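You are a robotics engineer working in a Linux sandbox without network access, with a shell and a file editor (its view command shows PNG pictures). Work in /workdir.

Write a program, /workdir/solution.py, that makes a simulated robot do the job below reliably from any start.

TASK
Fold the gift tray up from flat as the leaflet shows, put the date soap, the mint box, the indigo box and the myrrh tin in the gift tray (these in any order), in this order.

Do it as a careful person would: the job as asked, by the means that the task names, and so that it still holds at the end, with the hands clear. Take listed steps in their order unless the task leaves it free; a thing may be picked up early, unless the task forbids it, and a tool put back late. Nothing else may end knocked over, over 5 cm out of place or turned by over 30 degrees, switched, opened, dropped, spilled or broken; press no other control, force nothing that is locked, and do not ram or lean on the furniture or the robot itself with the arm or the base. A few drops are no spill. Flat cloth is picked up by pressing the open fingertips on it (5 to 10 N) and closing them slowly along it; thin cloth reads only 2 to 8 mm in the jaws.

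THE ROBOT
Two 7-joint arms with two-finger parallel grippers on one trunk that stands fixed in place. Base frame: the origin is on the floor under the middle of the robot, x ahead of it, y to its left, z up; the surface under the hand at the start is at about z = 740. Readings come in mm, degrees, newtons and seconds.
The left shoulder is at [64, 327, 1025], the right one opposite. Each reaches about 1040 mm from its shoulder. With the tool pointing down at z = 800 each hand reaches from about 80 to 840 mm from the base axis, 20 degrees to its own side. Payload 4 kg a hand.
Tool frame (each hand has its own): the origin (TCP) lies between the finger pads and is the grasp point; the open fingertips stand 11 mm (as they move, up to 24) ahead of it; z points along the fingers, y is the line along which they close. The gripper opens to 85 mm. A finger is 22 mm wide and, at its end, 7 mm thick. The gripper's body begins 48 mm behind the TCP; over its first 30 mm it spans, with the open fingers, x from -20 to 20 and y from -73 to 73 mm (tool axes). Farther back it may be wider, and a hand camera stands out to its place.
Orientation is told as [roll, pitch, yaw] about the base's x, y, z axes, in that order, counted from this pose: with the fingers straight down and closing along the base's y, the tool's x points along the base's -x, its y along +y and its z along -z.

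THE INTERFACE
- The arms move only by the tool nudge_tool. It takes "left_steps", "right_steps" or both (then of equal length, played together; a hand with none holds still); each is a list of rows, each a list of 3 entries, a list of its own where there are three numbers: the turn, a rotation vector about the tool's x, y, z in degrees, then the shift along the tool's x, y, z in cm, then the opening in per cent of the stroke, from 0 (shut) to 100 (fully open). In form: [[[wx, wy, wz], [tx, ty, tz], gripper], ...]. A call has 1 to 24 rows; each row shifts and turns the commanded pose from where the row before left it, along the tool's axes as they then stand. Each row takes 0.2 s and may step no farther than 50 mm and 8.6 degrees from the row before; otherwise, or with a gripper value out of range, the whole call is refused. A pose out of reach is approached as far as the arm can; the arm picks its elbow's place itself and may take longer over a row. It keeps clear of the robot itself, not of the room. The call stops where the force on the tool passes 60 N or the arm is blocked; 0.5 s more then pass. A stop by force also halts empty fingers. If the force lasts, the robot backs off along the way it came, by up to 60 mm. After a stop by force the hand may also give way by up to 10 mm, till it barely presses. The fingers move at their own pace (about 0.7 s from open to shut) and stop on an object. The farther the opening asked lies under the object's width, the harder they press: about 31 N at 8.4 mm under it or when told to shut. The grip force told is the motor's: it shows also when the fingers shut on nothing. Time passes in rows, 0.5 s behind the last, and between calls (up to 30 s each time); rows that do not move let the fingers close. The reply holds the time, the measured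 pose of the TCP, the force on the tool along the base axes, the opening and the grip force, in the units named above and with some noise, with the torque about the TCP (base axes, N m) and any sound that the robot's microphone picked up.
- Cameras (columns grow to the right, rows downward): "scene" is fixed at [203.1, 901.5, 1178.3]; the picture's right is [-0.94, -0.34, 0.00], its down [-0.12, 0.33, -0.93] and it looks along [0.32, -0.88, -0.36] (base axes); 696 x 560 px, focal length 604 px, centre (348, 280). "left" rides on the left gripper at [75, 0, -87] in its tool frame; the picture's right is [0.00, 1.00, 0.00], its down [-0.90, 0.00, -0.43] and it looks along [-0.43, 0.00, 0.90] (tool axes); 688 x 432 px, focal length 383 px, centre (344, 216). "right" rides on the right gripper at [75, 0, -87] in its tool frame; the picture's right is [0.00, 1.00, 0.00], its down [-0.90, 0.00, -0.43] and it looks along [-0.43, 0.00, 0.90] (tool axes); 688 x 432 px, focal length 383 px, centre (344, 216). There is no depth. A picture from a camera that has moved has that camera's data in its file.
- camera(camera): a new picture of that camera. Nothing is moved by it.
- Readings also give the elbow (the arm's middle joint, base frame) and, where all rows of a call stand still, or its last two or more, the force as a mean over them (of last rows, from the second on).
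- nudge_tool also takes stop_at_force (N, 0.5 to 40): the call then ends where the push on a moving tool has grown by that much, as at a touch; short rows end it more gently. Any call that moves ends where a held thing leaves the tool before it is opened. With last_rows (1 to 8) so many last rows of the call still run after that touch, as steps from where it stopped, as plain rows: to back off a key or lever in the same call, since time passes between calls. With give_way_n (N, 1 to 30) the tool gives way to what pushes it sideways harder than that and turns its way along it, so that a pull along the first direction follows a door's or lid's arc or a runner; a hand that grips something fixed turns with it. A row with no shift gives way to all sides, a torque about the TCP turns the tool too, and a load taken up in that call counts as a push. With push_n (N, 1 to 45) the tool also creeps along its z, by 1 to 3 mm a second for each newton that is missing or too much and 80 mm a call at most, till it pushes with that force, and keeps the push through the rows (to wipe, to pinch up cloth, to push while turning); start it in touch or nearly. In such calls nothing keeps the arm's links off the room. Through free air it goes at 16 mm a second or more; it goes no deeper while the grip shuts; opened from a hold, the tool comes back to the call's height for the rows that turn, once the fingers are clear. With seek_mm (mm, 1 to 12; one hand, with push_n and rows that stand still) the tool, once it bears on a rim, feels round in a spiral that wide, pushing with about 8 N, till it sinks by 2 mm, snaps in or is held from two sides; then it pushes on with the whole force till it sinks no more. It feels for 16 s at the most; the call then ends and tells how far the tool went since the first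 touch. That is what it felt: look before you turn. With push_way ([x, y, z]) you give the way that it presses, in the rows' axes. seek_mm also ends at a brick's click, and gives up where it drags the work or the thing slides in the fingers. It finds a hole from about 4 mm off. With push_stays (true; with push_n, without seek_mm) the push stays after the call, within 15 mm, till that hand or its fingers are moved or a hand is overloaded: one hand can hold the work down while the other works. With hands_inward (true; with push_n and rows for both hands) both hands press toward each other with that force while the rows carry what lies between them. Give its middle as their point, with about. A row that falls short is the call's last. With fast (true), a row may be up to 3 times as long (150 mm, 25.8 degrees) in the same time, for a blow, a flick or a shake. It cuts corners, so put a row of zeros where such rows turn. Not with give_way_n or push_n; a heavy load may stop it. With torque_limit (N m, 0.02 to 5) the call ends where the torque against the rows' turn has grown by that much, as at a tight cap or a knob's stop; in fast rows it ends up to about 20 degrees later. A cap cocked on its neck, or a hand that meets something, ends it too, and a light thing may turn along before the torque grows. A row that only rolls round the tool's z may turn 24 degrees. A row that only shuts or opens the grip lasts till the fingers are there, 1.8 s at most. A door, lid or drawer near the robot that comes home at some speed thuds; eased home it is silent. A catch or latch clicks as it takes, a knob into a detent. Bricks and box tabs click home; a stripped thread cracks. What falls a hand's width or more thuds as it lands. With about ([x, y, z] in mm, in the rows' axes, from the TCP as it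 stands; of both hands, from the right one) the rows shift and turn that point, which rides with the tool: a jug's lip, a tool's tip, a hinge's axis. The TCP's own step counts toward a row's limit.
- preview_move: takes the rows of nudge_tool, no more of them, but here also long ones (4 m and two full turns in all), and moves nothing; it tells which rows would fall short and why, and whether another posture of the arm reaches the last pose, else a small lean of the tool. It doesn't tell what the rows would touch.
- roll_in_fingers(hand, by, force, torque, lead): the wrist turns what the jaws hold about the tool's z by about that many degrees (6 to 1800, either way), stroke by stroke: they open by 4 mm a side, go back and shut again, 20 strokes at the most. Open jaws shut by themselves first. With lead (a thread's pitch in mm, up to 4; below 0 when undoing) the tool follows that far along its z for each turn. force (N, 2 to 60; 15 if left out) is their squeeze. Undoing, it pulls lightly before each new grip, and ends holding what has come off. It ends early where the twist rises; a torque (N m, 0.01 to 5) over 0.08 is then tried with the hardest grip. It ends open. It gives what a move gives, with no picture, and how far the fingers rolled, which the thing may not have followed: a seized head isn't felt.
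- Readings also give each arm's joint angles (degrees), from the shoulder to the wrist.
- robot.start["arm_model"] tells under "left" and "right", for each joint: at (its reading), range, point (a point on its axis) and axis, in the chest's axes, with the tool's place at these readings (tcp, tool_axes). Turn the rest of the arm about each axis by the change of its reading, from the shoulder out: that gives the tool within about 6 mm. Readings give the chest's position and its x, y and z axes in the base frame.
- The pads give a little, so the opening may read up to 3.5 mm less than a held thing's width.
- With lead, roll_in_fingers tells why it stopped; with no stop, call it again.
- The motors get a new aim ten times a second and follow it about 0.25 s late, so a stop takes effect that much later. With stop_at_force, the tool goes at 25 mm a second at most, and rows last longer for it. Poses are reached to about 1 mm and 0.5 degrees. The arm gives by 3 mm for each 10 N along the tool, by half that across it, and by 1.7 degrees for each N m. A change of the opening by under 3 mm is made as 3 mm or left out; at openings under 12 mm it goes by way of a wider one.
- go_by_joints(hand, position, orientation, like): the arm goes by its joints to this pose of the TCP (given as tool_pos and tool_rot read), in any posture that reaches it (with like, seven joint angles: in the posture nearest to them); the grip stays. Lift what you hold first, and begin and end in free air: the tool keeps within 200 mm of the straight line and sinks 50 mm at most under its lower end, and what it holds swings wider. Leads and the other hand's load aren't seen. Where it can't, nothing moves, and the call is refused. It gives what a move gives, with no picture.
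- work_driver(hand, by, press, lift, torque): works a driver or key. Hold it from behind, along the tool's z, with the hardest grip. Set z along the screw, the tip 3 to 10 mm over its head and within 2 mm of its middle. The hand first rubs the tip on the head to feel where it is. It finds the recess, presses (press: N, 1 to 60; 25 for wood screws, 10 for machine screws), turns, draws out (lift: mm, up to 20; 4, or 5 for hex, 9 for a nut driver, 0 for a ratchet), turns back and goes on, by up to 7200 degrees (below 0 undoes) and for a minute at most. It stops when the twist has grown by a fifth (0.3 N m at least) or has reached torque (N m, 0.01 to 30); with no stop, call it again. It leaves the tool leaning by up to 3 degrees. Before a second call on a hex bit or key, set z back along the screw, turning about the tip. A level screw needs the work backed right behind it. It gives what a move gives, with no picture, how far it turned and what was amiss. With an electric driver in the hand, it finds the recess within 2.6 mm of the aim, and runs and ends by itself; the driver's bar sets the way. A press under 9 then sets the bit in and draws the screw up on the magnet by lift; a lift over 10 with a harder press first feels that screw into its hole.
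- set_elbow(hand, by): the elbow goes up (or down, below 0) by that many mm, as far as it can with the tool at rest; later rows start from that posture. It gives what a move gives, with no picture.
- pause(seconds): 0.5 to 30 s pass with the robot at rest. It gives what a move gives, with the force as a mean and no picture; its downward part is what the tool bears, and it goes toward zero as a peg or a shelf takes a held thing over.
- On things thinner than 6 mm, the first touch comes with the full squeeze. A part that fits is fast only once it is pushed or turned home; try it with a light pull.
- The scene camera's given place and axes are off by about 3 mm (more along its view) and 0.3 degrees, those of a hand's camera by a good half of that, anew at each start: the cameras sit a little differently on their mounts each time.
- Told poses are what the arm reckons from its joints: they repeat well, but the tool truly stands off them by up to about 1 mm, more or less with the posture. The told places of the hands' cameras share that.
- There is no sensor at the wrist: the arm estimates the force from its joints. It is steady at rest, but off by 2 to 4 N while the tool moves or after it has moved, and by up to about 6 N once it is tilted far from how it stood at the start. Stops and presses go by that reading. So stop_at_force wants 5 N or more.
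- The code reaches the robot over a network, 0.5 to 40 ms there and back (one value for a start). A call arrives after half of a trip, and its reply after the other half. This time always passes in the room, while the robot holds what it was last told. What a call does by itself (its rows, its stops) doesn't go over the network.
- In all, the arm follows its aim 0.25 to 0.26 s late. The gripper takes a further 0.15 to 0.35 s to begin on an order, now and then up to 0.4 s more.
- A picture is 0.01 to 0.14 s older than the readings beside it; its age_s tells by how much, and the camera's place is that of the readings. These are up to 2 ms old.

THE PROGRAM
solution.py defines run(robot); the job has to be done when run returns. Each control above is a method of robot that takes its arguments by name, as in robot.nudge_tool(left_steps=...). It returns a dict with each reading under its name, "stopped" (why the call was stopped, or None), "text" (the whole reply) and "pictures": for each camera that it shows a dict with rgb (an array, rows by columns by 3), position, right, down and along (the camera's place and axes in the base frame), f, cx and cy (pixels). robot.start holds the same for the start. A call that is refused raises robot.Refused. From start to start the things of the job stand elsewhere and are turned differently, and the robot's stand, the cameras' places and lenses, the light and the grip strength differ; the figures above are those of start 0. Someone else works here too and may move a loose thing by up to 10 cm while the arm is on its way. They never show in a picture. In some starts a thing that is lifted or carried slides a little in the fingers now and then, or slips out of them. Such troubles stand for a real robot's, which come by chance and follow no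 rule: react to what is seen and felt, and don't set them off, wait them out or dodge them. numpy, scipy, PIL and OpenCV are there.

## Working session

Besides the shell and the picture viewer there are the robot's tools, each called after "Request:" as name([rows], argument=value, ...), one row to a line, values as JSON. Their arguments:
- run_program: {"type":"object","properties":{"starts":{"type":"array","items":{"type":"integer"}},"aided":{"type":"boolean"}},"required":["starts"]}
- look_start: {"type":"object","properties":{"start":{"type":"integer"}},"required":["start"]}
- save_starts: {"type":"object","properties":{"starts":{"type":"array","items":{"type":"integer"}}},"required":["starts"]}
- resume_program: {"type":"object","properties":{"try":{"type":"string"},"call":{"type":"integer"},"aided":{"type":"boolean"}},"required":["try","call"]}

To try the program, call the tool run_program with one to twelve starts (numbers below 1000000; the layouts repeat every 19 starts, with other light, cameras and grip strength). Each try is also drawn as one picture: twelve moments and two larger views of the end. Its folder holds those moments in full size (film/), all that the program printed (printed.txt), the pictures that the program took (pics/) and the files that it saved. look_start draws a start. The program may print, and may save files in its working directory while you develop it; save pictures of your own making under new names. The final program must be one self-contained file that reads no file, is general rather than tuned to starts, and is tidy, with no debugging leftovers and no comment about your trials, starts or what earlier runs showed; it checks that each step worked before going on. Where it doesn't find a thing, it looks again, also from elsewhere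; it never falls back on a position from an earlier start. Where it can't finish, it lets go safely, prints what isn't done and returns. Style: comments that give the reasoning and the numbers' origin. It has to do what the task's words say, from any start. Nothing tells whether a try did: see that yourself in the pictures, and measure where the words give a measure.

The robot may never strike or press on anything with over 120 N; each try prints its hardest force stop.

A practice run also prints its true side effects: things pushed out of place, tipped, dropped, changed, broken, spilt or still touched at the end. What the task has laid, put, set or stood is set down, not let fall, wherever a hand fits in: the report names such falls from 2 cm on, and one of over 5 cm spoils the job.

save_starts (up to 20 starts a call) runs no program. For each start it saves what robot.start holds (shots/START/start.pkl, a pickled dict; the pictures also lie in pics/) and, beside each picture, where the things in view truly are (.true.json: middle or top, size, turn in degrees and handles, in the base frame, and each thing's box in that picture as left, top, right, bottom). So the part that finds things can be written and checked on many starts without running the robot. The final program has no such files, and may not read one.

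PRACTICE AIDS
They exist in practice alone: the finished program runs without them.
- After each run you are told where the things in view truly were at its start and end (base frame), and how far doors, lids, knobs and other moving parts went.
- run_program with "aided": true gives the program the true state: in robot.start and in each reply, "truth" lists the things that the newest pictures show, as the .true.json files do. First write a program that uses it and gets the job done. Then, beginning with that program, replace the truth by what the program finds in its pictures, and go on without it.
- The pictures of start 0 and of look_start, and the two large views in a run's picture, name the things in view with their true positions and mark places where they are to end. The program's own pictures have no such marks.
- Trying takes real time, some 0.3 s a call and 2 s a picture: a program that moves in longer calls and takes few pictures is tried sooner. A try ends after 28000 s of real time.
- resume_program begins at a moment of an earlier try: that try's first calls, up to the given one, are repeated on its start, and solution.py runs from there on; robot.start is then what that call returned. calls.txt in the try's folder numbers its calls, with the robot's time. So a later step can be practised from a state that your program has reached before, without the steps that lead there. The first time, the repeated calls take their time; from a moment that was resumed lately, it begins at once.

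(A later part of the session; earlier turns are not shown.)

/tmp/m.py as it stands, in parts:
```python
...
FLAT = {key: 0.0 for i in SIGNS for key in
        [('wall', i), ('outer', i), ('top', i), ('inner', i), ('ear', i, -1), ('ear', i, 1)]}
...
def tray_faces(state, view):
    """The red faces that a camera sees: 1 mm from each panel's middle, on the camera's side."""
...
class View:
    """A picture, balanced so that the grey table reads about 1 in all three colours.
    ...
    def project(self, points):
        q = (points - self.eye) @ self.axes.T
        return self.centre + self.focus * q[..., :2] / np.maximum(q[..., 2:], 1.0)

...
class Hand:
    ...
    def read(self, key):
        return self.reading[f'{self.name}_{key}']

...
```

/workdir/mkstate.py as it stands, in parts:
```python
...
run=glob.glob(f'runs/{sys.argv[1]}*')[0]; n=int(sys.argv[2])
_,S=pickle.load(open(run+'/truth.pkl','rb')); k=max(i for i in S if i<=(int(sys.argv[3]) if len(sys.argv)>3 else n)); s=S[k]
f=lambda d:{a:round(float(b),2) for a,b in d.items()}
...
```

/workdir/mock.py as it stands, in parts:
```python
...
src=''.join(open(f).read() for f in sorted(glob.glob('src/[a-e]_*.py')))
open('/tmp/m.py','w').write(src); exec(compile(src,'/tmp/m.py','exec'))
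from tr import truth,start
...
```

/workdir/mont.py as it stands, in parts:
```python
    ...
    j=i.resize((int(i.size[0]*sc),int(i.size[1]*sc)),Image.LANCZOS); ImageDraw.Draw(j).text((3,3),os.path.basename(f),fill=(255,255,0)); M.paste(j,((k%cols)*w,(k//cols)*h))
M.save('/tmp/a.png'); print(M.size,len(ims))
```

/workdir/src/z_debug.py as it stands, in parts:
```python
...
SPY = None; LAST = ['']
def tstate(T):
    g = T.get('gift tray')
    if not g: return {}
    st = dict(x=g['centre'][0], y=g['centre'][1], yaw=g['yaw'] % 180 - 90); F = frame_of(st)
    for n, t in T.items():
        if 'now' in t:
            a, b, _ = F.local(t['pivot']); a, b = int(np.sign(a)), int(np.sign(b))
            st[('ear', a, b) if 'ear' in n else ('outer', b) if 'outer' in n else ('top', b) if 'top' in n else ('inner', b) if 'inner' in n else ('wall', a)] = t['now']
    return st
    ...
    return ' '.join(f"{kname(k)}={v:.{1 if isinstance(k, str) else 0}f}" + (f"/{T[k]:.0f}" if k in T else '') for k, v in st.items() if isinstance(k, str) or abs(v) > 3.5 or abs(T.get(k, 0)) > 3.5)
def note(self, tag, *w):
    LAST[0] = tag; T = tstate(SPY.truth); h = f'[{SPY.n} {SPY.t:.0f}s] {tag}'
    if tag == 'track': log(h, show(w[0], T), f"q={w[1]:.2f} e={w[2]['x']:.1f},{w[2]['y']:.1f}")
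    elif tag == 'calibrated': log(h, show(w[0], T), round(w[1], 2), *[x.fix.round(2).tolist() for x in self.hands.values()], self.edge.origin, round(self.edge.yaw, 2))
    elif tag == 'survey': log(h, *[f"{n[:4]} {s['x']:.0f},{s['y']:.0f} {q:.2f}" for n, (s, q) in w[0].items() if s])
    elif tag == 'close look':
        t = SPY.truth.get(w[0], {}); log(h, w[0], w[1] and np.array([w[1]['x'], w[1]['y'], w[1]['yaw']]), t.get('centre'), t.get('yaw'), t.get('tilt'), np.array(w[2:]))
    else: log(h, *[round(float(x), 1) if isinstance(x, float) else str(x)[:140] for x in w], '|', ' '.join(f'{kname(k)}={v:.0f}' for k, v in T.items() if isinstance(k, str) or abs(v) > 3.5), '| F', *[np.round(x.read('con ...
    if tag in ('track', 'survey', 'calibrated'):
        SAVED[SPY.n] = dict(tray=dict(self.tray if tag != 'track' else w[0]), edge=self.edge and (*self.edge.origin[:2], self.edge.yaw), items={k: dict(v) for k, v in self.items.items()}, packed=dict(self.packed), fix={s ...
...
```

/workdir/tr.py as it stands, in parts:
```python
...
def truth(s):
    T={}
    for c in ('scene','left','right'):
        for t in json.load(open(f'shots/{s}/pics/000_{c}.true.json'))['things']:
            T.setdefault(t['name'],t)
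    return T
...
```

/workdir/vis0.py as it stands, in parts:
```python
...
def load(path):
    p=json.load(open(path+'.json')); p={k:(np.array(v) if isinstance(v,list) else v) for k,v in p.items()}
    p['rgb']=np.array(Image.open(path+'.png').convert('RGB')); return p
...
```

Request:
run_program(starts=[0,3], aided=true)

```text
start 0: the program ran to its end; ended at 883 s after 502 calls; force stops 0; side effects: none; picture: runs/041_start0/film.png
truly, at the start (base frame, mm): gift tray middle [586.0, 111.0, 741.0], turned -82.0 degrees; date soap middle [629.0, 391.0, 757.0], turned 117.0 degrees; gift tray inside top [590.0, 111.0, 742.0], turned -82.0 degrees; mint box middle [400.0, 361.0, 762.0], turned -174.0 degrees; indigo box middle [532.0, -167.0, 755.0], turned 102.0 degrees; myrrh tin middle [519.0, -281.0, 756.0], turned -143.0 degrees; gift tray right front ear middle [515.0, -33.0, 741.0], turned to 0.0 degrees (shut 90.0, open 0.0); gift tray right inner wall middle [612.0, -76.0, 741.0], turned to 0.0 degrees (shut 90.0, open 0.0); gift tray right wall top middle [608.0, -48.0, 741.0], turned to 0.0 degrees (shut 90.0, open 0.0); gift tray right outer wall middle [604.0, -20.0, 741.0], turned to 0.0 degrees (shut 90.0, open 0.0); gift tray left front ear middle [478.0, 230.0, 741.0], turned to 0.0 degrees (shut 90.0, open 0.0); gift tray left inner wall middle [560.0, 297.0, 741.0], turned to 0.0 degrees (shut 90.0, open 0.0); gift tray left wall top middle [564.0, 270.0, 741.0], turned to 0.0 degrees (shut 90.0, open 0.0); gift tray right back ear middle [694.0, -8.0, 741.0], turned to 0.0 degrees (shut 90.0, open 0.0); gift tray left outer wall middle [568.0, 241.0, 741.0], turned to 0.0 degrees (shut 90.0, open 0.0); gift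 tray front wall middle [495.0, 98.0, 741.0], turned to 0.0 degrees (shut 90.0, open 0.0)
truly, at the end (base frame, mm): gift tray middle [453.0, 1.0, 741.0], turned -87.0 degrees; date soap middle [672.0, 334.0, 757.0], turned 118.0 degrees; gift tray inside top [457.0, 1.0, 742.0], turned -87.0 degrees; mint box middle [400.0, 361.0, 762.0], turned -174.0 degrees; indigo box middle [616.0, -221.0, 755.0], turned 102.0 degrees; myrrh tin middle [563.0, -330.0, 756.0], turned -143.0 degrees; gift tray left wall top middle [449.0, 105.0, 793.0], turned to 88.4 degrees (shut 90.0, open 0.0); gift tray right wall top middle [458.0, -103.0, 793.0], turned to 97.0 degrees (shut 90.0, open 0.0); gift tray left outer wall middle [448.0, 107.0, 767.0], turned to 89.5 degrees (shut 90.0, open 0.0); gift tray right outer wall middle [458.0, -105.0, 767.0], turned to 89.5 degrees (shut 90.0, open 0.0); gift tray left inner wall middle [449.0, 102.0, 768.0], turned to 90.8 degrees (shut 90.0, open 0.0); gift tray right inner wall middle [458.0, -100.0, 767.0], turned to 83.3 degrees (shut 90.0, open 0.0); gift tray left back ear middle [486.0, 106.0, 766.0], turned to 89.6 degrees (shut 90.0, open 0.0)
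truly, parts that move: gift tray right front ear turns from 90 (shut) to 0 (open) degrees: 0 at the start, -35.4 to 150.7 on the way, 89.6 at the end; gift tray right inner wall turns from 90 (shut) to 0 (open) degrees: 0 at the start, -0.8 to 101.7 on the way, 83.3 at the end; gift tray right wall top turns from 90 (shut) to 0 (open) degrees: 0 at the start, -1.1 to 103.6 on the way, 97 at the end; gift tray right outer wall turns from 90 (shut) to 0 (open) degrees: 0 at the start, 0 to 90.6 on the way, 89.5 at the end; gift tray left front ear turns from 90 (shut) to 0 (open) degrees: 0 at the start, -35.4 to 146.8 on the way, 89.6 at the end; gift tray left inner wall turns from 90 (shut) to 0 (open) degrees: 0 at the start, -0.1 to 106.2 on the way, 90.8 at the end; gift tray left wall top turns from 90 (shut) to 0 (open) degrees: 0 at the start, -0.6 to 104 on the way, 88.4 at the end; gift tray right back ear turns from 90 (shut) to 0 (open) degrees: 0 at the start, -30.5 to 141.1 on the way, 89.6 at the end
raise the far wall off the table: the far wall stays flat
pack the date soap: the left hand met something at [632. 388. 783.]
pack the date soap: the tray is not to be seen
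pack the date soap: the tray is not to be seen
pack the date soap: the tray is not to be seen
pack the date soap: the tray is not to be seen
Not done: pack the date soap; pack the mint box; pack the indigo box; pack the myrrh tin; check the packing

start 3: the program ran to its end; ended at 834 s after 472 calls; force stops 0; side effects: none; picture: runs/041_start3/film.png
truly, at the start (base frame, mm): gift tray middle [436.0, -101.0, 741.0], turned 19.0 degrees; date soap middle [313.0, 128.0, 757.0], turned -146.0 degrees; gift tray inside top [435.0, -97.0, 742.0], turned 19.0 degrees; mint box middle [386.0, 263.0, 762.0], turned -117.0 degrees; indigo box middle [533.0, -268.0, 755.0], turned -57.0 degrees; myrrh tin middle [542.0, -422.0, 756.0], turned -140.0 degrees; gift tray front wall middle [467.0, -188.0, 741.0], turned to 0.0 degrees (shut 90.0, open 0.0); gift tray right back ear middle [532.0, 29.0, 741.0], turned to 0.0 degrees (shut 90.0, open 0.0); gift tray back wall middle [406.0, -14.0, 741.0], turned to 0.0 degrees (shut 90.0, open 0.0); gift tray left front ear middle [341.0, -230.0, 741.0], turned to 0.0 degrees (shut 90.0, open 0.0); gift tray right front ear middle [592.0, -142.0, 741.0], turned to 0.0 degrees (shut 90.0, open 0.0); gift tray right outer wall middle [561.0, -57.0, 741.0], turned to 0.0 degrees (shut 90.0, open 0.0); gift tray right wall top middle [588.0, -48.0, 741.0], turned to 0.0 degrees (shut 90.0, open 0.0); gift tray right inner wall middle [614.0, -38.0, 741.0], turned to 0.0 degrees (shut 90.0, open 0.0); gift tray left outer wall middle [312.0, -144.0, 741.0], turned to 0.0 degrees (shut 90.0, open 0.0); gift tray left back ear middle [281.0, -59.0, 741.0], turned to 0.0 degrees (shut 90.0, open 0.0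)
truly, at the end (base frame, mm): gift tray middle [390.0, -2.0, 741.0], turned 88.0 degrees; date soap middle [504.0, 261.0, 757.0], turned -147.0 degrees; gift tray inside top [386.0, -2.0, 742.0], turned 88.0 degrees; mint box middle [353.0, 365.0, 762.0], turned -113.0 degrees; indigo box middle [533.0, -268.0, 755.0], turned -57.0 degrees; myrrh tin middle [542.0, -422.0, 756.0], turned -140.0 degrees; gift tray left wall top middle [387.0, -106.0, 793.0], turned to 89.9 degrees (shut 90.0, open 0.0); gift tray right wall top middle [393.0, 101.0, 793.0], turned to 88.8 degrees (shut 90.0, open 0.0); gift tray left outer wall middle [387.0, -108.0, 767.0], turned to 89.5 degrees (shut 90.0, open 0.0); gift tray right outer wall middle [393.0, 104.0, 767.0], turned to 89.5 degrees (shut 90.0, open 0.0); gift tray left inner wall middle [388.0, -103.0, 767.0], turned to 89.3 degrees (shut 90.0, open 0.0); gift tray right back ear middle [356.0, 102.0, 766.0], turned to 89.6 degrees (shut 90.0, open 0.0); gift tray right inner wall middle [393.0, 99.0, 768.0], turned to 90.4 degrees (shut 90.0, open 0.0); gift tray left front ear middle [425.0, -107.0, 766.0], turned to 89.6 degrees (shut 90.0, open 0.0); gift tray right front ear middle [430.0, 100.0, 766.0], turned to 89.6 degrees (shut 90.0, open 0.0)
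truly, parts that move: gift tray front wall turns from 90 (shut) to 0 (open) degrees: 0 at the start, 0 to 150 on the way, 89.1 at the end; gift tray right back ear turns from 90 (shut) to 0 (open) degrees: 0 at the start, -35.6 to 144.9 on the way, 89.6 at the end; gift tray back wall turns from 90 (shut) to 0 (open) degrees: 0 at the start, 0 to 151.7 on the way, 88.9 at the end; gift tray left front ear turns from 90 (shut) to 0 (open) degrees: 0 at the start, -27.7 to 141.2 on the way, 89.6 at the end; gift tray right front ear turns from 90 (shut) to 0 (open) degrees: 0 at the start, -27.7 to 144.7 on the way, 89.6 at the end; gift tray right outer wall turns from 90 (shut) to 0 (open) degrees: 0 at the start, 0 to 90.5 on the way, 89.5 at the end; gift tray right wall top turns from 90 (shut) to 0 (open) degrees: 0 at the start, 0 to 103.9 on the way, 88.8 at the end; gift tray right inner wall turns from 90 (shut) to 0 (open) degrees: 0 at the start, 0 to 96.4 on the way, 90.4 at the end
bring the blank to the table's edge: the mint box is not between the fingers
pack the date soap: the tray is not to be seen
pack the date soap: the tray is not to be seen
pack the date soap: the tray is not to be seen
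pack the date soap: the tray is not to be seen
pack the date soap: the tray is not to be seen
Not done: pack the date soap; pack the mint box; pack the indigo box; pack the myrrh tin; check the packing
```

```bash
cd /workdir; for d in $(ls -d runs/* | tail -2); do echo $d; cat $d/printed.txt | cut -c1-200; wc -l $d/log.txt; done
```

```text
runs/041_start0
raise the far wall off the table: the far wall stays flat
pack the date soap: the left hand met something at [632. 388. 783.]
pack the date soap: the tray is not to be seen
pack the date soap: the tray is not to be seen
pack the date soap: the tray is not to be seen
pack the date soap: the tray is not to be seen
Not done: pack the date soap; pack the mint box; pack the indigo box; pack the myrrh tin; check the packing
124 runs/041_start0/log.txt
runs/041_start3
bring the blank to the table's edge: the mint box is not between the fingers
pack the date soap: the tray is not to be seen
pack the date soap: the tray is not to be seen
pack the date soap: the tray is not to be seen
pack the date soap: the tray is not to be seen
pack the date soap: the tray is not to be seen
Not done: pack the date soap; pack the mint box; pack the indigo box; pack the myrrh tin; check the packing
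117 runs/041_start3/log.txt
```

```bash
cd /workdir; grep -v -E "squeeze (20|16|13|9|6) " runs/041_start0/log.txt | cut -c1-190 | sed -E 's/ e[-+][-+]=[-0-9\/]+//g' | awk 'NR<22 || NR>38'
```

```text
[14 20s] track x=588.8/586 y=112.0/111 yaw=7.8/8 q=0.97 e=0.2,0.3
[14 20s] survey date 629,390 1.00 mint 403,362 0.95 indi 535,-166 0.99 myrr 517,-279 1.00
[16 24s] close look indigo box None [532.0, -167.0, 755.0] 102.0 0 [11.8  0. ]
[20 27s] track x=588.1/586 y=111.8/111 yaw=7.8/8 q=0.94 e=0.4,0.4
[20 27s] survey date 629,390 1.00 mint 403,363 0.98 indi 532,-166 0.93 myrr 518,-279 1.00
[22 30s] close look indigo box None [532.0, -167.0, 755.0] 102.0 0 [11.6  0. ]
[26 33s] track w-=-7 x=588.7/586 y=111.9/111 yaw=7.8/8 q=0.94 e=0.4,0.4
[26 33s] survey date 629,390 1.00 mint 403,363 0.97 indi 531,-166 0.94 myrr 517,-279 1.00
[28 36s] close look indigo box [ 532.  -165.4  101.9] [532.0, -167.0, 755.0] 102.0 0 [12.2  0. ]
[31 42s] gripped indigo box 50 49.2 15.2 | x=586 y=111 yaw=8 | F [ 1  0 -1] [ 0  2 -1]
[34 45s] set down 0.5 49.2 14.3 | x=586 y=111 yaw=8 | F [ 1  0 -1] [-1 -1  1]
[40 51s] track w-=-7 w+=-4 x=588.7/586 y=111.8/111 yaw=7.8/8 q=0.93 e=0.4,0.4
[40 51s] survey date 629,390 1.00 mint 403,363 0.89 indi 615,-220 0.99 myrr 517,-279 1.00
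[42 54s] close look myrrh tin [ 519.2 -279.1    0. ] [519.0, -281.0, 756.0] -143.0 0 [0 0]
[45 60s] gripped myrrh tin 50 49.2 17.3 | x=586 y=111 yaw=8 | F [ 1  0 -1] [-1 -1  1]
[48 63s] set down -0.5 48.9 17.2 | x=586 y=111 yaw=8 | F [ 1  0 -1] [0 1 2]
[54 68s] track w-=-6 w+=-4 x=588.8/586 y=111.9/111 yaw=7.7/8 q=0.94 e=0.5,0.4
[54 68s] survey date 629,390 1.00 mint 403,363 0.96 indi 616,-220 0.97 myrr 561,-327 1.00
[63 88s] track w-=-5/0 w+=-5/0 x=458.4/458 y=7.8/6 yaw=0.4/0 q=0.97 e=0.7,0.4
[81 118s] calibrated w-=-5 w+=-5 x=457.9/458 y=6.5/6 yaw=0.5/0 0.96 [-1.53, -1.82, 0.07, -0.07, 0.05, 0.04] [-1.01, -0.75, -0.39, 0.04, 0.02, 0.06] [347.7   0.  740. ] 2.67
[83 118s] track w+=-4 x=457.8/458 y=5.6/6 yaw=0.4/0 q=0.96 e=0.3,0.4
[179 303s] track w-=91/90 w+=10/20 x=455.4/455 y=4.4/3 yaw=2.1/2 q=0.97 e=0.6,0.5
[187 311s] track w-=91 o-=-13 w+=-7 x=461.9/455 y=4.2/3 yaw=1.7/2 q=0.64 e=0.5,0.7
[187 311s] survey date 626,388 1.00 mint 401,360 0.96 indi 615,-221 0.99 myrr 561,-328 1.00
[193 324s] track w-=91/90 o-=-4/0 w+=9/20 x=455.3/455 y=3.4/3 yaw=2.1/2 q=0.95 e=0.6,0.6
[203 355s] track w-=91/90 o-=-4 w+=92/89 x=454.9/455 y=2.9/3 yaw=2.2/2 q=0.92 e=0.6,0.6
[211 363s] track w-=93 o-=-5 w+=92 x=455.1/455 y=3.2/3 yaw=2.2/2 q=0.55 e=0.5,0.6
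[219 371s] track w-=91 o-=-11 w+=97 x=461.4/455 y=3.8/3 yaw=1.3/2 q=0.68 e=0.3,0.5
[219 371s] survey date 626,388 1.00 mint 401,360 0.96 indi 615,-221 1.00 myrr 561,-328 1.00
[225 386s] track w-=91/90 o-=-4/0 w+=92/89 x=455.1/455 y=3.2/3 yaw=2.2/2 q=0.93 e=0.6,0.6
[239 427s] track w-=85/84 o-=-4 w+=88/84 x=458.4/458 y=2.9/3 yaw=3.2/3 q=0.91 e=0.7,0.5
[247 436s] track w-=85 o-=-6 w+=89 x=459.1/458 y=3.5/3 yaw=3.4/3 q=0.90 e=0.3,0.6
[247 436s] survey date 626,388 1.00 mint 401,360 0.96 indi 615,-221 1.00 myrr 561,-328 1.00
[253 450s] track w-=85/84 o-=-6/0 w+=88/84 x=458.2/458 y=2.7/3 yaw=3.2/3 q=0.98 e=0.5,0.4
[267 491s] track w-=86/85 o-=-6/0 w+=87/84 x=458.8/459 y=3.8/3 yaw=3.3/3 q=0.97 e=0.6,0.4
[275 500s] track w-=86 o-=-9 w+=89 x=460.1/459 y=3.8/3 yaw=3.8/3 q=0.80 e=0.3,0.6
[275 500s] survey date 626,388 1.00 mint 401,360 0.96 indi 615,-221 0.99 myrr 561,-328 1.00
[277 504s] track w-=86/85 o-=-5/0 w+=87/84 x=458.8/459 y=4.1/3 yaw=3.3/3 q=0.91 e=0.7,0.5
[287 527s] track w-=86/85 o-=15/20 w+=92/90 x=459.1/459 y=6.3/4 yaw=3.3/3 q=0.92 e=0.6,0.3
[293 537s] track w-=86/85 o-=15 w+=93/90 x=459.4/460 y=6.2/4 yaw=3.3/3 q=0.94 e=0.6,0.3
[298 553s] pinched 2.1 | x=460 y=4 yaw=3 o-=90 w-=85 w+=85 | F [-5  2 20] [ 1 -1  1]
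[306 569s] track w-=86/85 o-=21 t-=49/47 i-=6/1 w+=88/85 x=460.3/460 y=5.7/4 yaw=3.3/3 q=0.90 e=0.6,0.6
[311 583s] rolled | x=460 y=4 yaw=3 t-=103 i-=48 o-=90 w-=86 w+=86 | F [-5  2 20] [-1  0  1]
[315 588s] squeeze 11 12.9 | x=460 y=4 yaw=3 i-=89 o-=89 t-=82 w-=86 w+=86 | F [-5  2 20] [-1  1 -4]
[318 592s] squeeze 0 6.3 | x=461 y=3 yaw=3 t-=84 i-=96 o-=90 w-=86 w+=86 | F [-5  2 20] [1 3 0]
   TEXT 322 heard: click, click
[323 598s] pressed 2 | x=461 y=3 yaw=3 t-=89 i-=90 o-=89 w-=87 w+=87 | F [-5  2 20] [ 0 -2  1]
[328 602s] track w-=88/87 o-=91/89 t-=90/89 i-=90/90 w+=90/87 x=461.1/461 y=4.2/3 yaw=3.2/3 q=0.88 e=0.5,0.4
[334 610s] track w-=85 o-=91/89 t-=91/89 i-=90/90 w+=94 x=464.0/461 y=3.5/3 yaw=4.3/3 q=0.75 e=0.3,0.5
[334 610s] survey date 627,388 1.00 mint 401,360 0.98 indi 615,-221 0.98 myrr 561,-328 1.00
[343 625s] track w-=88/87 o-=91/89 t-=91/89 i-=90/90 w+=90/87 x=451.9/452 y=4.6/4 yaw=2.4/2 q=0.88 e=0.5,0.4
[345 627s] track w-=88 o-=91/89 t-=91/89 i-=90/90 w+=90 o+=-4/0 x=452.4/452 y=3.8/4 yaw=2.4/2 q=0.96 e=0.6,0.4
[355 649s] track w-=88 o-=91/90 t-=91/89 i-=90/90 w+=93 o+=19/24 x=453.2/453 y=2.2/4 yaw=2.8/3 q=0.94 e=0.6,0.4
[361 658s] track w-=88/87 o-=91/90 t-=91/97 i-=90/84 w+=93/90 o+=19 x=453.3/453 y=2.1/3 yaw=2.8/3 q=0.94 e=0.6,0.4
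[365 673s] pinched 2.1 | x=453 y=3 yaw=3 o+=90 i-=83 o-=90 t-=97 | F [ 0  0 -2] [-3  1 16]
[373 689s] track w-=88/87 o-=91/90 t-=91/97 i-=90/83 w+=93/90 o+=20 t+=51/49 i+=6/1 x=453.7/453 y=2.6/3 yaw=2.7/3 q=0.95 e=0.6,0.6
[377 702s] rolled | x=454 y=3 yaw=3 t+=104 i+=46 o+=90 i-=83 o-=90 t-=97 | F [1 1 5] [-3  1 16]
[382 708s] squeeze 11 13.2 | x=454 y=3 yaw=3 i+=88 o+=89 t+=83 i-=84 o-=90 t-=97 | F [ 0 -4 -1] [-3  1 16]
[385 711s] squeeze 0 6.9 | x=454 y=4 yaw=3 i+=106 o+=90 t+=74 i-=83 o-=90 t-=97 | F [ 2 -7 -4] [-3  1 16]
   TEXT 389 heard: click, click
[391 719s] pressed 2 | x=454 y=3 yaw=3 t+=88 i+=91 o+=90 i-=83 o-=90 t-=97 | F [0 0 0] [-3  1 16]
[396 723s] track w-=90/89 o-=91/90 t-=91/97 i-=90/83 w+=92/89 o+=91/90 t+=90/88 i+=90/91 x=453.4/453 y=0.9/1 yaw=2.5/3 q=0.98 e=0.5,0.3
[402 730s] track w-=86 o-=91/90 t-=93/97 i-=92/83 w+=100 o+=91/90 t+=91/88 i+=90/91 x=460.1/453 y=1.5/1 yaw=2.3/3 q=0.83 e=0.4,0.4
[402 730s] survey date 627,388 1.00 mint 401,360 0.95 indi 615,-220 0.97 myrr 561,-328 1.00
[404 733s] close look date soap [630.5 389.8 116.7] [629.0, 391.0, 757.0] 117.0 0 [26.8  0. ]
[406 737s] trouble pack the date soap the left hand met something at [632. 388. 783.] | x=453 y=1 yaw=3 o+=90 t+=88 i+=91 w+=89 t-=97 o-=90 | F [-1  0  0] [ 0 -1  0]
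[414 746s] track w-=87 o-=92/90 t-=94/97 i-=92/83 w+=100 o+=92/90 t+=94/88 i+=92/91 x=459.3/453 y=1.2/1 yaw=2.2/3 q=0.76 e=0.4,0.4
[414 746s] survey date 666,337 1.00 mint 400,360 0.98 indi 615,-221 0.99 myrr 561,-328 1.00
[416 750s] close look date soap None [671.0, 339.0, 757.0] 119.0 0 [28.9  0. ]
[420 753s] track w-=86 o-=92/90 t-=94/97 i-=91/83 w+=100 o+=91/90 t+=94/88 i+=91/91 x=460.0/453 y=1.2/1 yaw=2.3/3 q=0.80 e=0.4,0.4
[420 753s] survey date 667,337 1.00 mint 401,360 0.98 indi 615,-221 1.00 myrr 561,-328 1.00
[422 756s] close look date soap [672.1 338.1 118.7] [671.0, 339.0, 757.0] 119.0 0 [28.7  0. ]
[425 762s] gripped date soap 55 54.9 18.5 | x=453 y=1 yaw=3 o+=90 t+=88 i+=91 w+=89 t-=97 o-=90 | F [-1 -1 -1] [ 0 -2  0]
[429 768s] track w-=87/89 o-=93 t-=94/97 i-=91/83 w+=100/89 o+=92/90 t+=94/88 i+=91/91 x=462.0/453 y=1.6/1 yaw=2.5/3 q=0.68 e=4.6,3.5
[433 778s] set down -0.1 54.9 18.1 | x=453 y=1 yaw=3 o+=90 t+=88 i+=91 w+=89 t-=97 o-=90 | F [ 1 -1  0] [ 0 -2  0]
[435 780s] trouble pack the date soap the tray is not to be seen | x=453 y=1 yaw=3 t+=88 o+=90 i+=91 w+=89 t-=97 o-=90 | F [ 1  0 -1] [ 0 -2  0]
[441 786s] track w-=86 o-=91/90 t-=95/97 i-=91/83 w+=100 o+=92/90 t+=95/88 i+=91/91 x=459.9/453 y=1.3/1 yaw=2.2/3 q=0.78 e=0.4,0.4
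[441 786s] survey date 668,336 1.00 mint 401,360 0.96 indi 615,-221 0.99 myrr 561,-328 1.00
[443 789s] close look date soap [671.3 336.4 118.4] [671.0, 338.0, 757.0] 119.0 0 [28.5  0. ]
[446 795s] gripped date soap 55 54.9 18.4 | x=453 y=1 yaw=3 o+=90 t+=88 i+=91 w+=89 t-=97 w-=89 | F [ 0 -1 -1] [ 0  0 -1]
[450 800s] track w-=86/89 o-=92 t-=95/97 i-=91/83 w+=99/89 o+=92/90 t+=95/88 i+=91/91 x=461.0/453 y=1.5/1 yaw=2.5/3 q=0.69 e=5.8,3.7
[454 811s] set down -0.4 54.9 17.3 | x=453 y=1 yaw=3 o+=90 t+=88 i+=91 w+=89 t-=97 o-=90 | F [ 0 -1  1] [ 0  0 -1]
[456 813s] trouble pack the date soap the tray is not to be seen | x=453 y=1 yaw=3 t+=88 o+=90 i+=91 w+=89 t-=97 o-=90 | F [ 0 -1 -1] [ 0  0 -1]
[462 818s] track w-=86 o-=91/90 t-=95/97 i-=90/83 w+=100 o+=92/90 t+=95/88 i+=90/91 x=459.6/453 y=1.4/1 yaw=2.2/3 q=0.78 e=0.4,0.4
[462 818s] survey date 669,335 1.00 mint 400,360 0.97 indi 615,-221 0.99 myrr 561,-328 1.00
[464 822s] close look date soap [673.3 336.1 117.9] [673.0, 337.0, 757.0] 118.0 0 [27.8  0. ]
[467 827s] gripped date soap 55 54.9 18.6 | x=453 y=1 yaw=3 o+=90 t+=88 i+=91 w+=89 t-=97 o-=90 | F [0 1 0] [0 0 1]
[471 833s] track w-=87/89 o-=91 t-=95/97 i-=90/83 w+=99/89 o+=92/90 t+=95/88 i+=90/91 x=461.1/453 y=1.6/1 yaw=2.4/3 q=0.65 e=4.7,3.2
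[475 843s] set down 0.1 54.9 18.4 | x=453 y=1 yaw=3 o+=90 t+=88 i+=91 w+=89 t-=97 o-=90 | F [ 1 -1  0] [0 0 1]
[477 845s] trouble pack the date soap the tray is not to be seen | x=453 y=1 yaw=3 t+=88 o+=90 i+=91 w+=89 t-=97 o-=90 | F [ 0  0 -1] [0 0 1]
[483 851s] track w-=86 o-=91/90 t-=95/97 i-=90/83 w+=100 o+=91/90 t+=96/88 i+=90/91 x=460.3/453 y=1.3/1 yaw=2.3/3 q=0.81 e=0.4,0.4
[483 851s] survey date 670,334 1.00 mint 401,361 1.00 indi 615,-221 0.98 myrr 561,-328 1.00
[485 854s] close look date soap [673.8 335.5 118. ] [672.0, 335.0, 757.0] 118.0 0 [27.8  0. ]
[488 860s] gripped date soap 55 54.9 18.5 | x=453 y=1 yaw=3 o+=90 t+=88 i+=91 w+=89 t-=97 o-=90 | F [ 1 -1  0] [-1  0  0]
[492 865s] track w-=87/89 o-=91 t-=95/97 i-=90/83 w+=101/89 o+=91/90 t+=96/88 i+=90/91 x=461.3/453 y=0.2/1 yaw=2.4/3 q=0.66 e=4.6,4.1
[496 875s] set down -1.0 54.9 18.2 | x=453 y=1 yaw=3 o+=90 t+=88 i+=91 w+=89 t-=97 o-=90 | F [ 0 -1  0] [-1  0  0]
[498 878s] trouble pack the date soap the tray is not to be seen | x=453 y=1 yaw=3 t+=88 o+=90 i+=91 w+=89 t-=97 o-=90 | F [ 0 -1 -1] [-1  0  0]
```

```bash
cd /workdir && grep -E "close|grip|set down|trouble|STOP|TEXT|pressed|squeeze 0|rim" runs/041_start3/log.txt | sed -E 's/ e[-+][-+]=[-0-9\/]+//g'| cut -c1-190; tail -8 runs/041_start3/log.txt | cut -c1-300 | head -3; ls runs/041_start3/pics | wc -l; ls runs/041_start3/pics | tail -3
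```

```text
[16 18s] close look date soap [314.3 129.7  33.8] [313.0, 128.0, 757.0] -146.0 0 [33.7  0. ]
[19 24s] gripped date soap 50 50.0 19.9 | x=436 y=-101 yaw=-71 | F [ 1 -1  1] [1 0 0]
[22 31s] set down -0.0 50.0 20.5 | x=436 y=-101 yaw=-71 | F [ 2 -2  0] [1 0 0]
[30 40s] close look mint box [390.  261.9  63.2] [386.0, 263.0, 762.0] -117.0 0 [-26.2   0. ]
[33 45s] gripped mint box 52 46.5 0.1 | x=436 y=-101 yaw=-71 | F [ 3 -1  0] [1 0 0]
[34 46s] trouble bring the blank to the table's edge the mint box is not between the fingers | x=436 y=-101 yaw=-71 | F [ 3 -1  0] [1 0 0]
[44 57s] close look mint box [290.8 249.7  66.7] [287.0, 249.0, 762.0] -113.0 0 [-23.1  10. ]
[47 63s] gripped mint box 52 51.2 11.7 | x=436 y=-101 yaw=-71 | F [ 1 -1 -1] [ 0 -1  0]
[50 67s] set down -0.2 51.2 11.8 | x=436 y=-101 yaw=-71 | F [ 2 -1  2] [ 0 -1  0]
[120 188s] rim 11.9 42.2 | x=350 y=-3 yaw=-2 | F [-2  2 14] [ 1  0 -1]
[142 226s] rim 10.9 43.2 | x=352 y=-3 yaw=-2 w+=20 | F [-2  4 22] [ 0 -1 -2]
[300 564s] squeeze 0 6.5 | x=390 y=0 yaw=-1 t-=75 i-=106 o-=90 w-=86 w+=86 | F [-3  3 21] [ 2  2 -4]
   TEXT 304 heard: click, click
[305 571s] pressed 2 | x=390 y=0 yaw=-1 t-=88 i-=91 o-=90 w-=87 w+=87 | F [-3  3 21] [-1  1  1]
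[358 672s] squeeze 0 6.8 | x=390 y=-2 yaw=-2 t+=85 i+=96 o+=90 i-=89 o-=90 t-=90 | F [ 0 -7  1] [-1 -2 20]
   TEXT 362 heard: click, click
[363 678s] pressed 2 | x=390 y=-2 yaw=-2 t+=89 i+=90 o+=90 i-=89 o-=90 t-=90 | F [ 2 -1 -1] [-1 -2 20]
[376 693s] close look date soap [504.2 261.6  33.4] [505.0, 262.0, 757.0] -146.0 0 [33.4  0. ]
[379 699s] gripped date soap 50 50.0 20.4 | x=390 y=-2 yaw=-2 o+=90 t+=89 i+=90 w+=89 w-=89 i-=89 | F [2 0 0] [ 1  0 -2]
[386 712s] set down -0.2 50.0 20.6 | x=390 y=-2 yaw=-2 o+=90 t+=89 i+=90 w+=89 w-=89 i-=89 | F [ 0 -1  1] [ 1  0 -2]
[388 714s] trouble pack the date soap the tray is not to be seen | x=390 y=-2 yaw=-2 t+=89 o+=90 i+=90 w+=89 w-=89 t-=90 | F [ 1 -1  0] [ 1  0 -2]
[396 722s] close look date soap [504.  262.5  33.3] [505.0, 263.0, 757.0] -147.0 0 [33.  0.]
[399 728s] gripped date soap 50 50.0 20.1 | x=390 y=-2 yaw=-2 o+=90 t+=89 i+=90 w+=89 w-=89 i-=89 | F [2 0 2] [ 1 -1 -1]
[406 741s] set down -0.0 50.0 19.9 | x=390 y=-2 yaw=-2 o+=90 t+=89 i+=90 w+=89 w-=89 i-=89 | F [2 0 1] [ 1 -1 -1]
[408 743s] trouble pack the date soap the tray is not to be seen | x=390 y=-2 yaw=-2 t+=89 o+=90 i+=90 w+=89 w-=89 t-=90 | F [ 2 -2  0] [ 1 -1 -1]
[416 750s] close look date soap [504.9 262.5  33.2] [505.0, 263.0, 757.0] -147.0 0 [32.9  0. ]
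[419 757s] gripped date soap 50 50.0 20.4 | x=390 y=-2 yaw=-2 o+=90 t+=89 i+=90 w+=89 w-=89 i-=89 | F [ 1 -1  0] [ 1 -1 -1]
[426 770s] set down -0.1 50.0 19.8 | x=390 y=-2 yaw=-2 o+=90 t+=89 i+=90 w+=89 w-=89 i-=89 | F [2 0 0] [ 1 -1 -1]
[428 772s] trouble pack the date soap the tray is not to be seen | x=390 y=-2 yaw=-2 t+=89 o+=90 i+=90 w+=89 w-=89 t-=90 | F [ 0 -1  0] [ 1 -1 -1]
[436 780s] close look date soap [504.5 261.4  33. ] [505.0, 262.0, 757.0] -147.0 0 [32.4  0. ]
[439 786s] gripped date soap 50 50.0 20.3 | x=390 y=-2 yaw=-2 o+=90 t+=89 i+=90 w+=89 w-=89 i-=89 | F [ 2 -1  2] [ 2 -1 -1]
[446 799s] set down -0.0 50.0 20.3 | x=390 y=-2 yaw=-2 o+=90 t+=89 i+=90 w+=89 w-=89 i-=89 | F [0 0 1] [ 2 -1 -1]
[448 801s] trouble pack the date soap the tray is not to be seen | x=390 y=-2 yaw=-2 t+=89 o+=90 i+=90 w+=89 w-=89 t-=90 | F [2 1 0] [ 2 -1 -1]
[456 809s] close look date soap [504.6 261.6  32.9] [504.0, 262.0, 757.0] -147.0 0 [32.4  0. ]
[459 814s] gripped date soap 50 50.0 20.2 | x=390 y=-2 yaw=-2 o+=90 t+=89 i+=90 w+=89 w-=89 i-=89 | F [ 2 -3  1] [ 1 -1  0]
[466 827s] set down 0.2 50.0 20.1 | x=390 y=-2 yaw=-2 o+=90 t+=89 i+=90 w+=89 w-=89 i-=89 | F [ 1 -3  1] [ 1 -1  0]
[468 829s] trouble pack the date soap the tray is not to be seen | x=390 y=-2 yaw=-2 t+=89 o+=90 i+=90 w+=89 w-=89 t-=90 | F [ 1 -2  0] [ 1 -1  0]
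[448 801s] trouble pack the date soap the tray is not to be seen | x=390 y=-2 yaw=-2 e++=90 t+=89 o+=90 i+=90 e-+=90 w+=89 w-=89 e+-=90 t-=90 | F [2 1 0] [ 2 -1 -1]
[454 806s] track w-=90 o-=90/90 t-=95/90 i-=90/89 e--=87/90 e-+=87/90 w+=91 o+=89/90 t+=94/89 i+=91/90 e+-=87/90 e++=87/90 x=390.2/390 y=-2.0/-2 yaw=-1.5/-2 q=0.96 e=0.2,0.4
[454 806s] survey date 502,262 1.00 mint 352,365 1.00 indi 535,-266 0.99 myrr 543,-422 1.00
164
508_left.png
514_left.json
514_left.png
```

```bash
cd /workdir && ls runs/041_start0/pics | grep png | tr '\n' ' '; grep -c camera runs/041_start0/calls.txt; grep camera runs/041_start0/calls.txt | cut -d' ' -f1 | tr '\n' ' '; sed -n 22,38p runs/041_start0/log.txt | cut -c1-170; cat tr.py; cat runs/041_start0/pics/$(ls runs/041_start0/pics | grep json | tail -1) | tr -d ' \n' | cut -c1-600
```

```text
000_left.png 000_right.png 000_scene.png 006_left.png 007_right.png 010_left.png 014_right.png 019_right.png 023_left.png 024_right.png 026_right.png 030_left.png 031_right.png 033_right.png 047_left.png 048_right.png 051_right.png 064_left.png 065_right.png 077_right.png 082_left.png 085_left.png 087_left.png 092_right.png 095_right.png 097_right.png 101_left.png 102_right.png 113_left.png 124_left.png 131_right.png 143_right.png 151_left.png 152_right.png 153_left.png 154_right.png 164_left.png 174_left.png 185_left.png 191_right.png 203_right.png 213_right.png 221_left.png 222_right.png 229_right.png 240_right.png 248_left.png 249_right.png 251_left.png 255_right.png 264_right.png 280_right.png 287_left.png 288_right.png 295_left.png 310_left.png 318_left.png 319_right.png 321_right.png 332_right.png 338_right.png 352_right.png 375_right.png 380_left.png 381_right.png 391_right.png 393_left.png 404_left.png 410_left.png 423_left.png 447_left.png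 452_left.png 453_right.png 455_left.png 464_left.png 465_right.png 467_left.png 470_left.png 471_right.png 473_left.png 481_left.png 492_left.png 493_right.png 495_left.png 503_left.png 514_left.png 515_right.png 517_left.png 524_left.png 536_left.png 537_right.png 539_left.png 546_left.png 90
5 6 8 12 16 19 20 22 25 26 28 39 40 42 53 54 63 67 69 71 75 77 79 82 83 92 101 107 117 124 125 126 127 136 145 154 160 170 179 186 187 193 203 210 211 213 217 225 239 246 247 253 267 274 275 277 287 293 306 328 333 334 343 345 355 361 373 396 401 402 404 413 414 416 419 420 422 429 440 441 443 450 461 462 464 471 482 483 485 492 [83 118s] survey date 626,388 1.00 mint 401,360 0.98 indi 615,-221 0.98 myrr 561,-328 1.00
[92 135s] track w-=-4/0 w+=-5/0 x=456.7/456 y=4.1/4 yaw=1.9/2 q=0.98 e=0.6,0.4
[101 150s] track w-=-4/0 w+=-5/0 x=454.1/454 y=4.5/4 yaw=2.0/2 q=0.97 e=0.7,0.4
[107 161s] track w-=-4 w+=-4/-0 x=454.4/454 y=5.1/4 yaw=1.9/2 q=1.00 e=0.7,0.4
[107 161s] rim 11.9 149.3 | x=454 y=4 yaw=2 | F [-4  4 15] [ 0 -1  0]
[117 181s] track w-=-6 w+=11/20 x=456.1/457 y=5.0/4 yaw=2.0/2 q=1.00 e=0.8,0.4
[117 181s] trouble raise the far wall off the table the far wall stays flat | x=457 y=4 yaw=2 w+=20 | F [ 0 -1 -2] [ 0 -1  2]
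[125 190s] track w+=13 x=456.2/457 y=3.9/4 yaw=1.9/2 q=0.96 e=0.2,0.4
[125 190s] survey date 627,388 1.00 mint 401,360 0.98 indi 615,-220 0.98 myrr 561,-328 1.00
[127 190s] track w+=12 x=456.2/457 y=3.8/4 yaw=1.9/2 q=0.96 e=0.2,0.4
[127 190s] survey date 627,388 1.00 mint 401,360 0.97 indi 615,-221 0.99 myrr 561,-328 1.00
[136 207s] track w+=10/20 x=455.9/455 y=3.7/4 yaw=2.1/2 q=0.99 e=0.4,0.4
[145 222s] track w+=10/20 x=455.8/455 y=4.1/4 yaw=1.9/2 q=1.00 e=0.4,0.4
[154 238s] track w+=11/20 x=453.4/453 y=3.9/4 yaw=1.9/2 q=0.99 e=0.4,0.4
[160 250s] track w+=10/20 x=453.2/453 y=4.9/4 yaw=1.7/2 q=0.99 e=0.4,0.4
[160 250s] rim 13.2 147.9 | x=453 y=4 yaw=2 w+=20 | F [-4  4 20] [0 0 0]
[170 279s] track w-=87/86 e--=-6/-6 e-+=-12/-6 w+=10/20 x=454.8/455 y=3.9/3 yaw=2.2/2 q=0.99 e=0.7,0.5
import json,glob,pickle,numpy as np
def truth(s):
    T={}
    for c in ('scene','left','right'):
        for t in json.load(open(f'shots/{s}/pics/000_{c}.true.json'))['things']:
            T.setdefault(t['name'],t)
    return T
def start(s): return pickle.load(open(f'shots/{s}/start.pkl','rb'))
if __name__=='__main__':
  for s in range(19):
    T=truth(s);d=start(s)
    print('---',s,d['left_tool_pos'],d['right_tool_pos'],d['pictures']['scene']['position'], d['chest position'])
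    g=T['gift tray']
    for n,t in T.items():
        if 'size' in t: print('  ',n,t.get('centre',t.get('top')),t['size'],t['yaw'])
    c=np.array(g['centre'])
    print('   ',{n[10:]:round(float(abs(np.cross(np.array(t['pivot'])-c,t['axis'])[2])),1) for n,t in T.items() if 'pivot' in t})
{"position":[416.3,40.2,927.0],"right":[-0.0441,0.999,-0.002],"down":[0.9014,0.0406,0.431],"along":[0.4307,0.0172,-0.9024],"f":383.4,"cx":344.0,"cy":216.0,"age_s":0.1}
```

```bash
cd /workdir && cat > off.py <<'EOF'
# offline helpers
import glob,json,pickle,re,sys
from PIL import Image
src=''.join(open(f).read() for f in sorted(glob.glob('/workdir/src/[a-e]_*.py'))); open('/tmp/m.py','w').write(src); exec(compile(src,'/tmp/m.py','exec'))
np.set_printoptions(suppress=True,precision=1,linewidth=200)
_z=open('/workdir/src/z_debug.py').read(); exec(_z[_z.index('def tstate'):_z.index('def note')])
class Run:
    def __init__(s,name):
        s.dir=glob.glob(f'/workdir/runs/{name}*')[0] if not glob.glob(f'/workdir/runs/{name}') else f'/workdir/runs/{name}'
        calls=[int(l.split()[0]) for l in open(s.dir+'/calls.txt') if 'camera' in l]
        files=sorted((f for f in glob.glob(s.dir+'/pics/*.png') if '/000_' not in f),key=lambda f:int(f.split('/')[-1].split('_')[0]))
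        s.files=dict(zip(calls[-len(files):],files)); s.truth,s.saved=pickle.load(open(s.dir+'/truth.pkl','rb'))
    def pic(s,n):
        d=json.load(open(s.files[n][:-3]+'json')); d['rgb']=np.array(Image.open(s.files[n]).convert('RGB')); return d
    def state(s,n): return s.saved[max([k for k in s.saved if k<=n] or [min(s.saved)])]
    def view(s,n): return View(s.pic(n),s.state(n)['fix'][1 if 'left' in s.files[n] else -1])
    def true(s,n):
        T={}
        for k in sorted(s.truth):
            if k<=n: T.update(tstate(s.truth[k]))
        return {**FLAT,**T}
def overlay(pic,view,faces,col=(0,255,255)):
    im=pic['rgb'].copy()
    for f in faces: cv2.polylines(im,[np.round(np.clip(view.project(f),-4e3,4e3)*8).astype(np.int32)],True,col,1,cv2.LINE_AA,3)
    return im
def mont(ims,cols=2,path='/tmp/a.png',scale=1):
    ims=[np.dstack([i]*3) if i.ndim==2 else i for i in ims]
    while len(ims)%cols: ims.append(ims[0]*0)
    m=np.vstack([np.hstack(ims[i:i+cols]) for i in range(0,len(ims),cols)]).astype(np.uint8)
    Image.fromarray(cv2.resize(m,None,fx=scale,fy=scale,interpolation=cv2.INTER_AREA if scale<1 else cv2.INTER_CUBIC)).save(path)
EOF
cat > /tmp/t1.py <<'EOF'
from off import *
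R=Run('041_start0')
ims=[]
for n in (16,117,401,402,396,429):
    v=R.view(n); ims.append(overlay(R.pic(n),v,tray_faces(R.state(n+1)['tray'],v)) if n>16 else R.pic(n)['rgb'])
mont(ims)
EOF
PYTHONPATH=. python /tmp/t1.py
```

```text
Traceback (most recent call last):
  File "/tmp/t1.py", line 1, in <module>
    from off import *
  File "/workdir/off.py", line 4, in <module>
    src=''.join(open(f).read() for f in sorted(glob.glob('/workdir/src/[a-e]_*.py'))); open('/tmp/m.py','w').write(src); exec(compile(src,'/tmp/m.py','exec'))
                                                                                                                         ~~~~^^^^^^^^^^^^^^^^^^^^^^^^^^^^^^^^^
  File "/tmp/m.py", line 4, in <module>
    import cv2
ModuleNotFoundError: No module named 'cv2'
```

View /tmp/a.png

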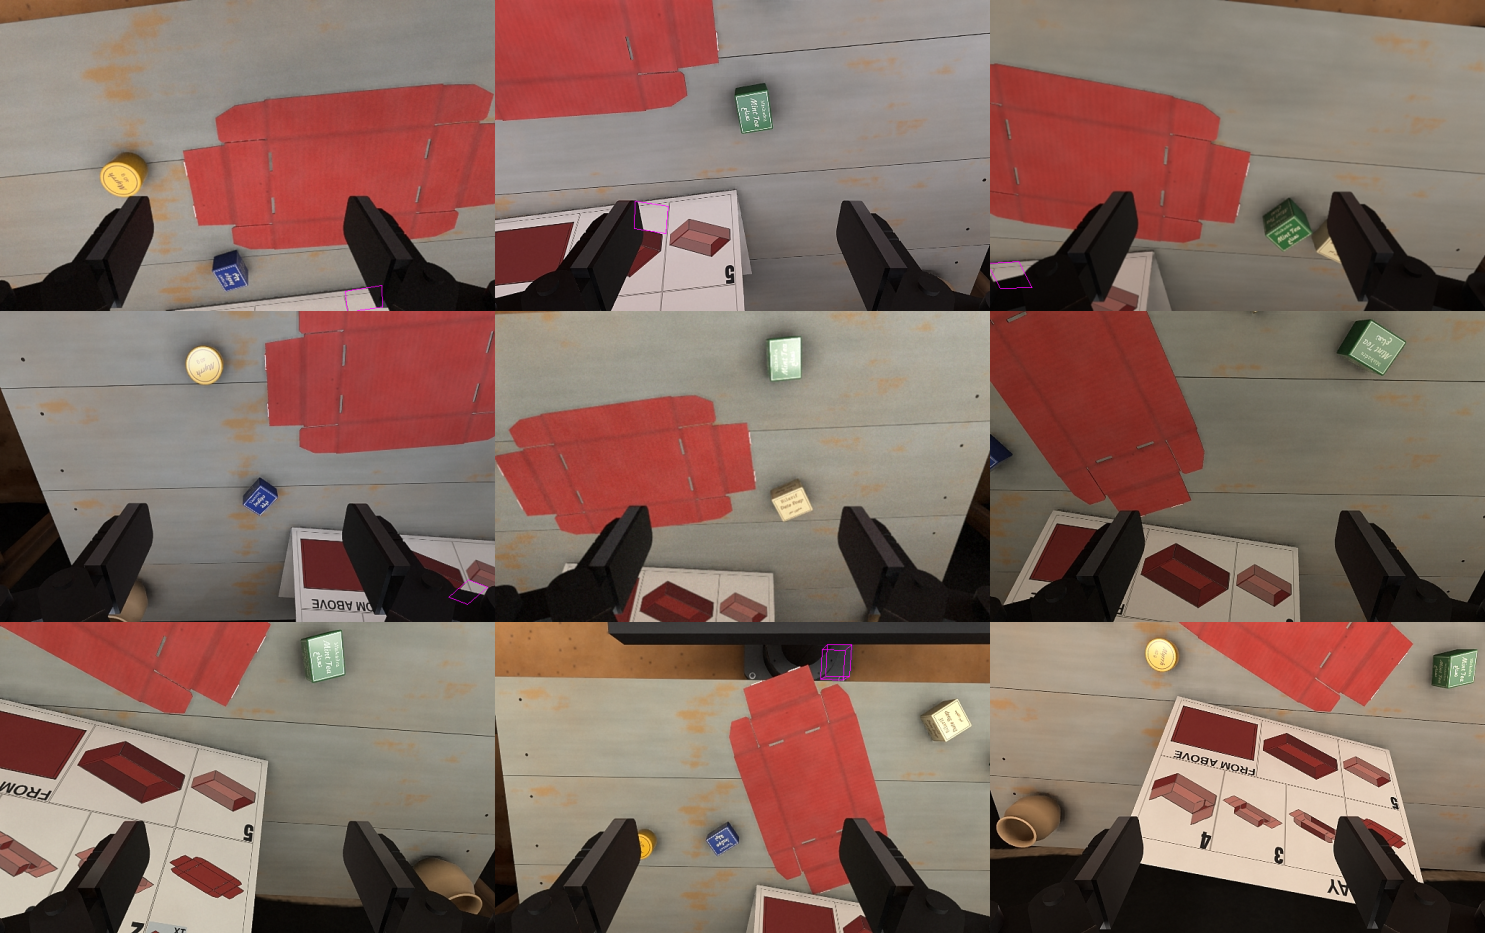

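```bash
cd /workdir && echo $PYTHONPATH; printf '#!/bin/bash\ncd /workdir; PYTHONPATH=$PYTHONPATH:/workdir python "$@"\n' > py; chmod +x py; ./py /tmp/t1.py
```

```text
(no output)
```

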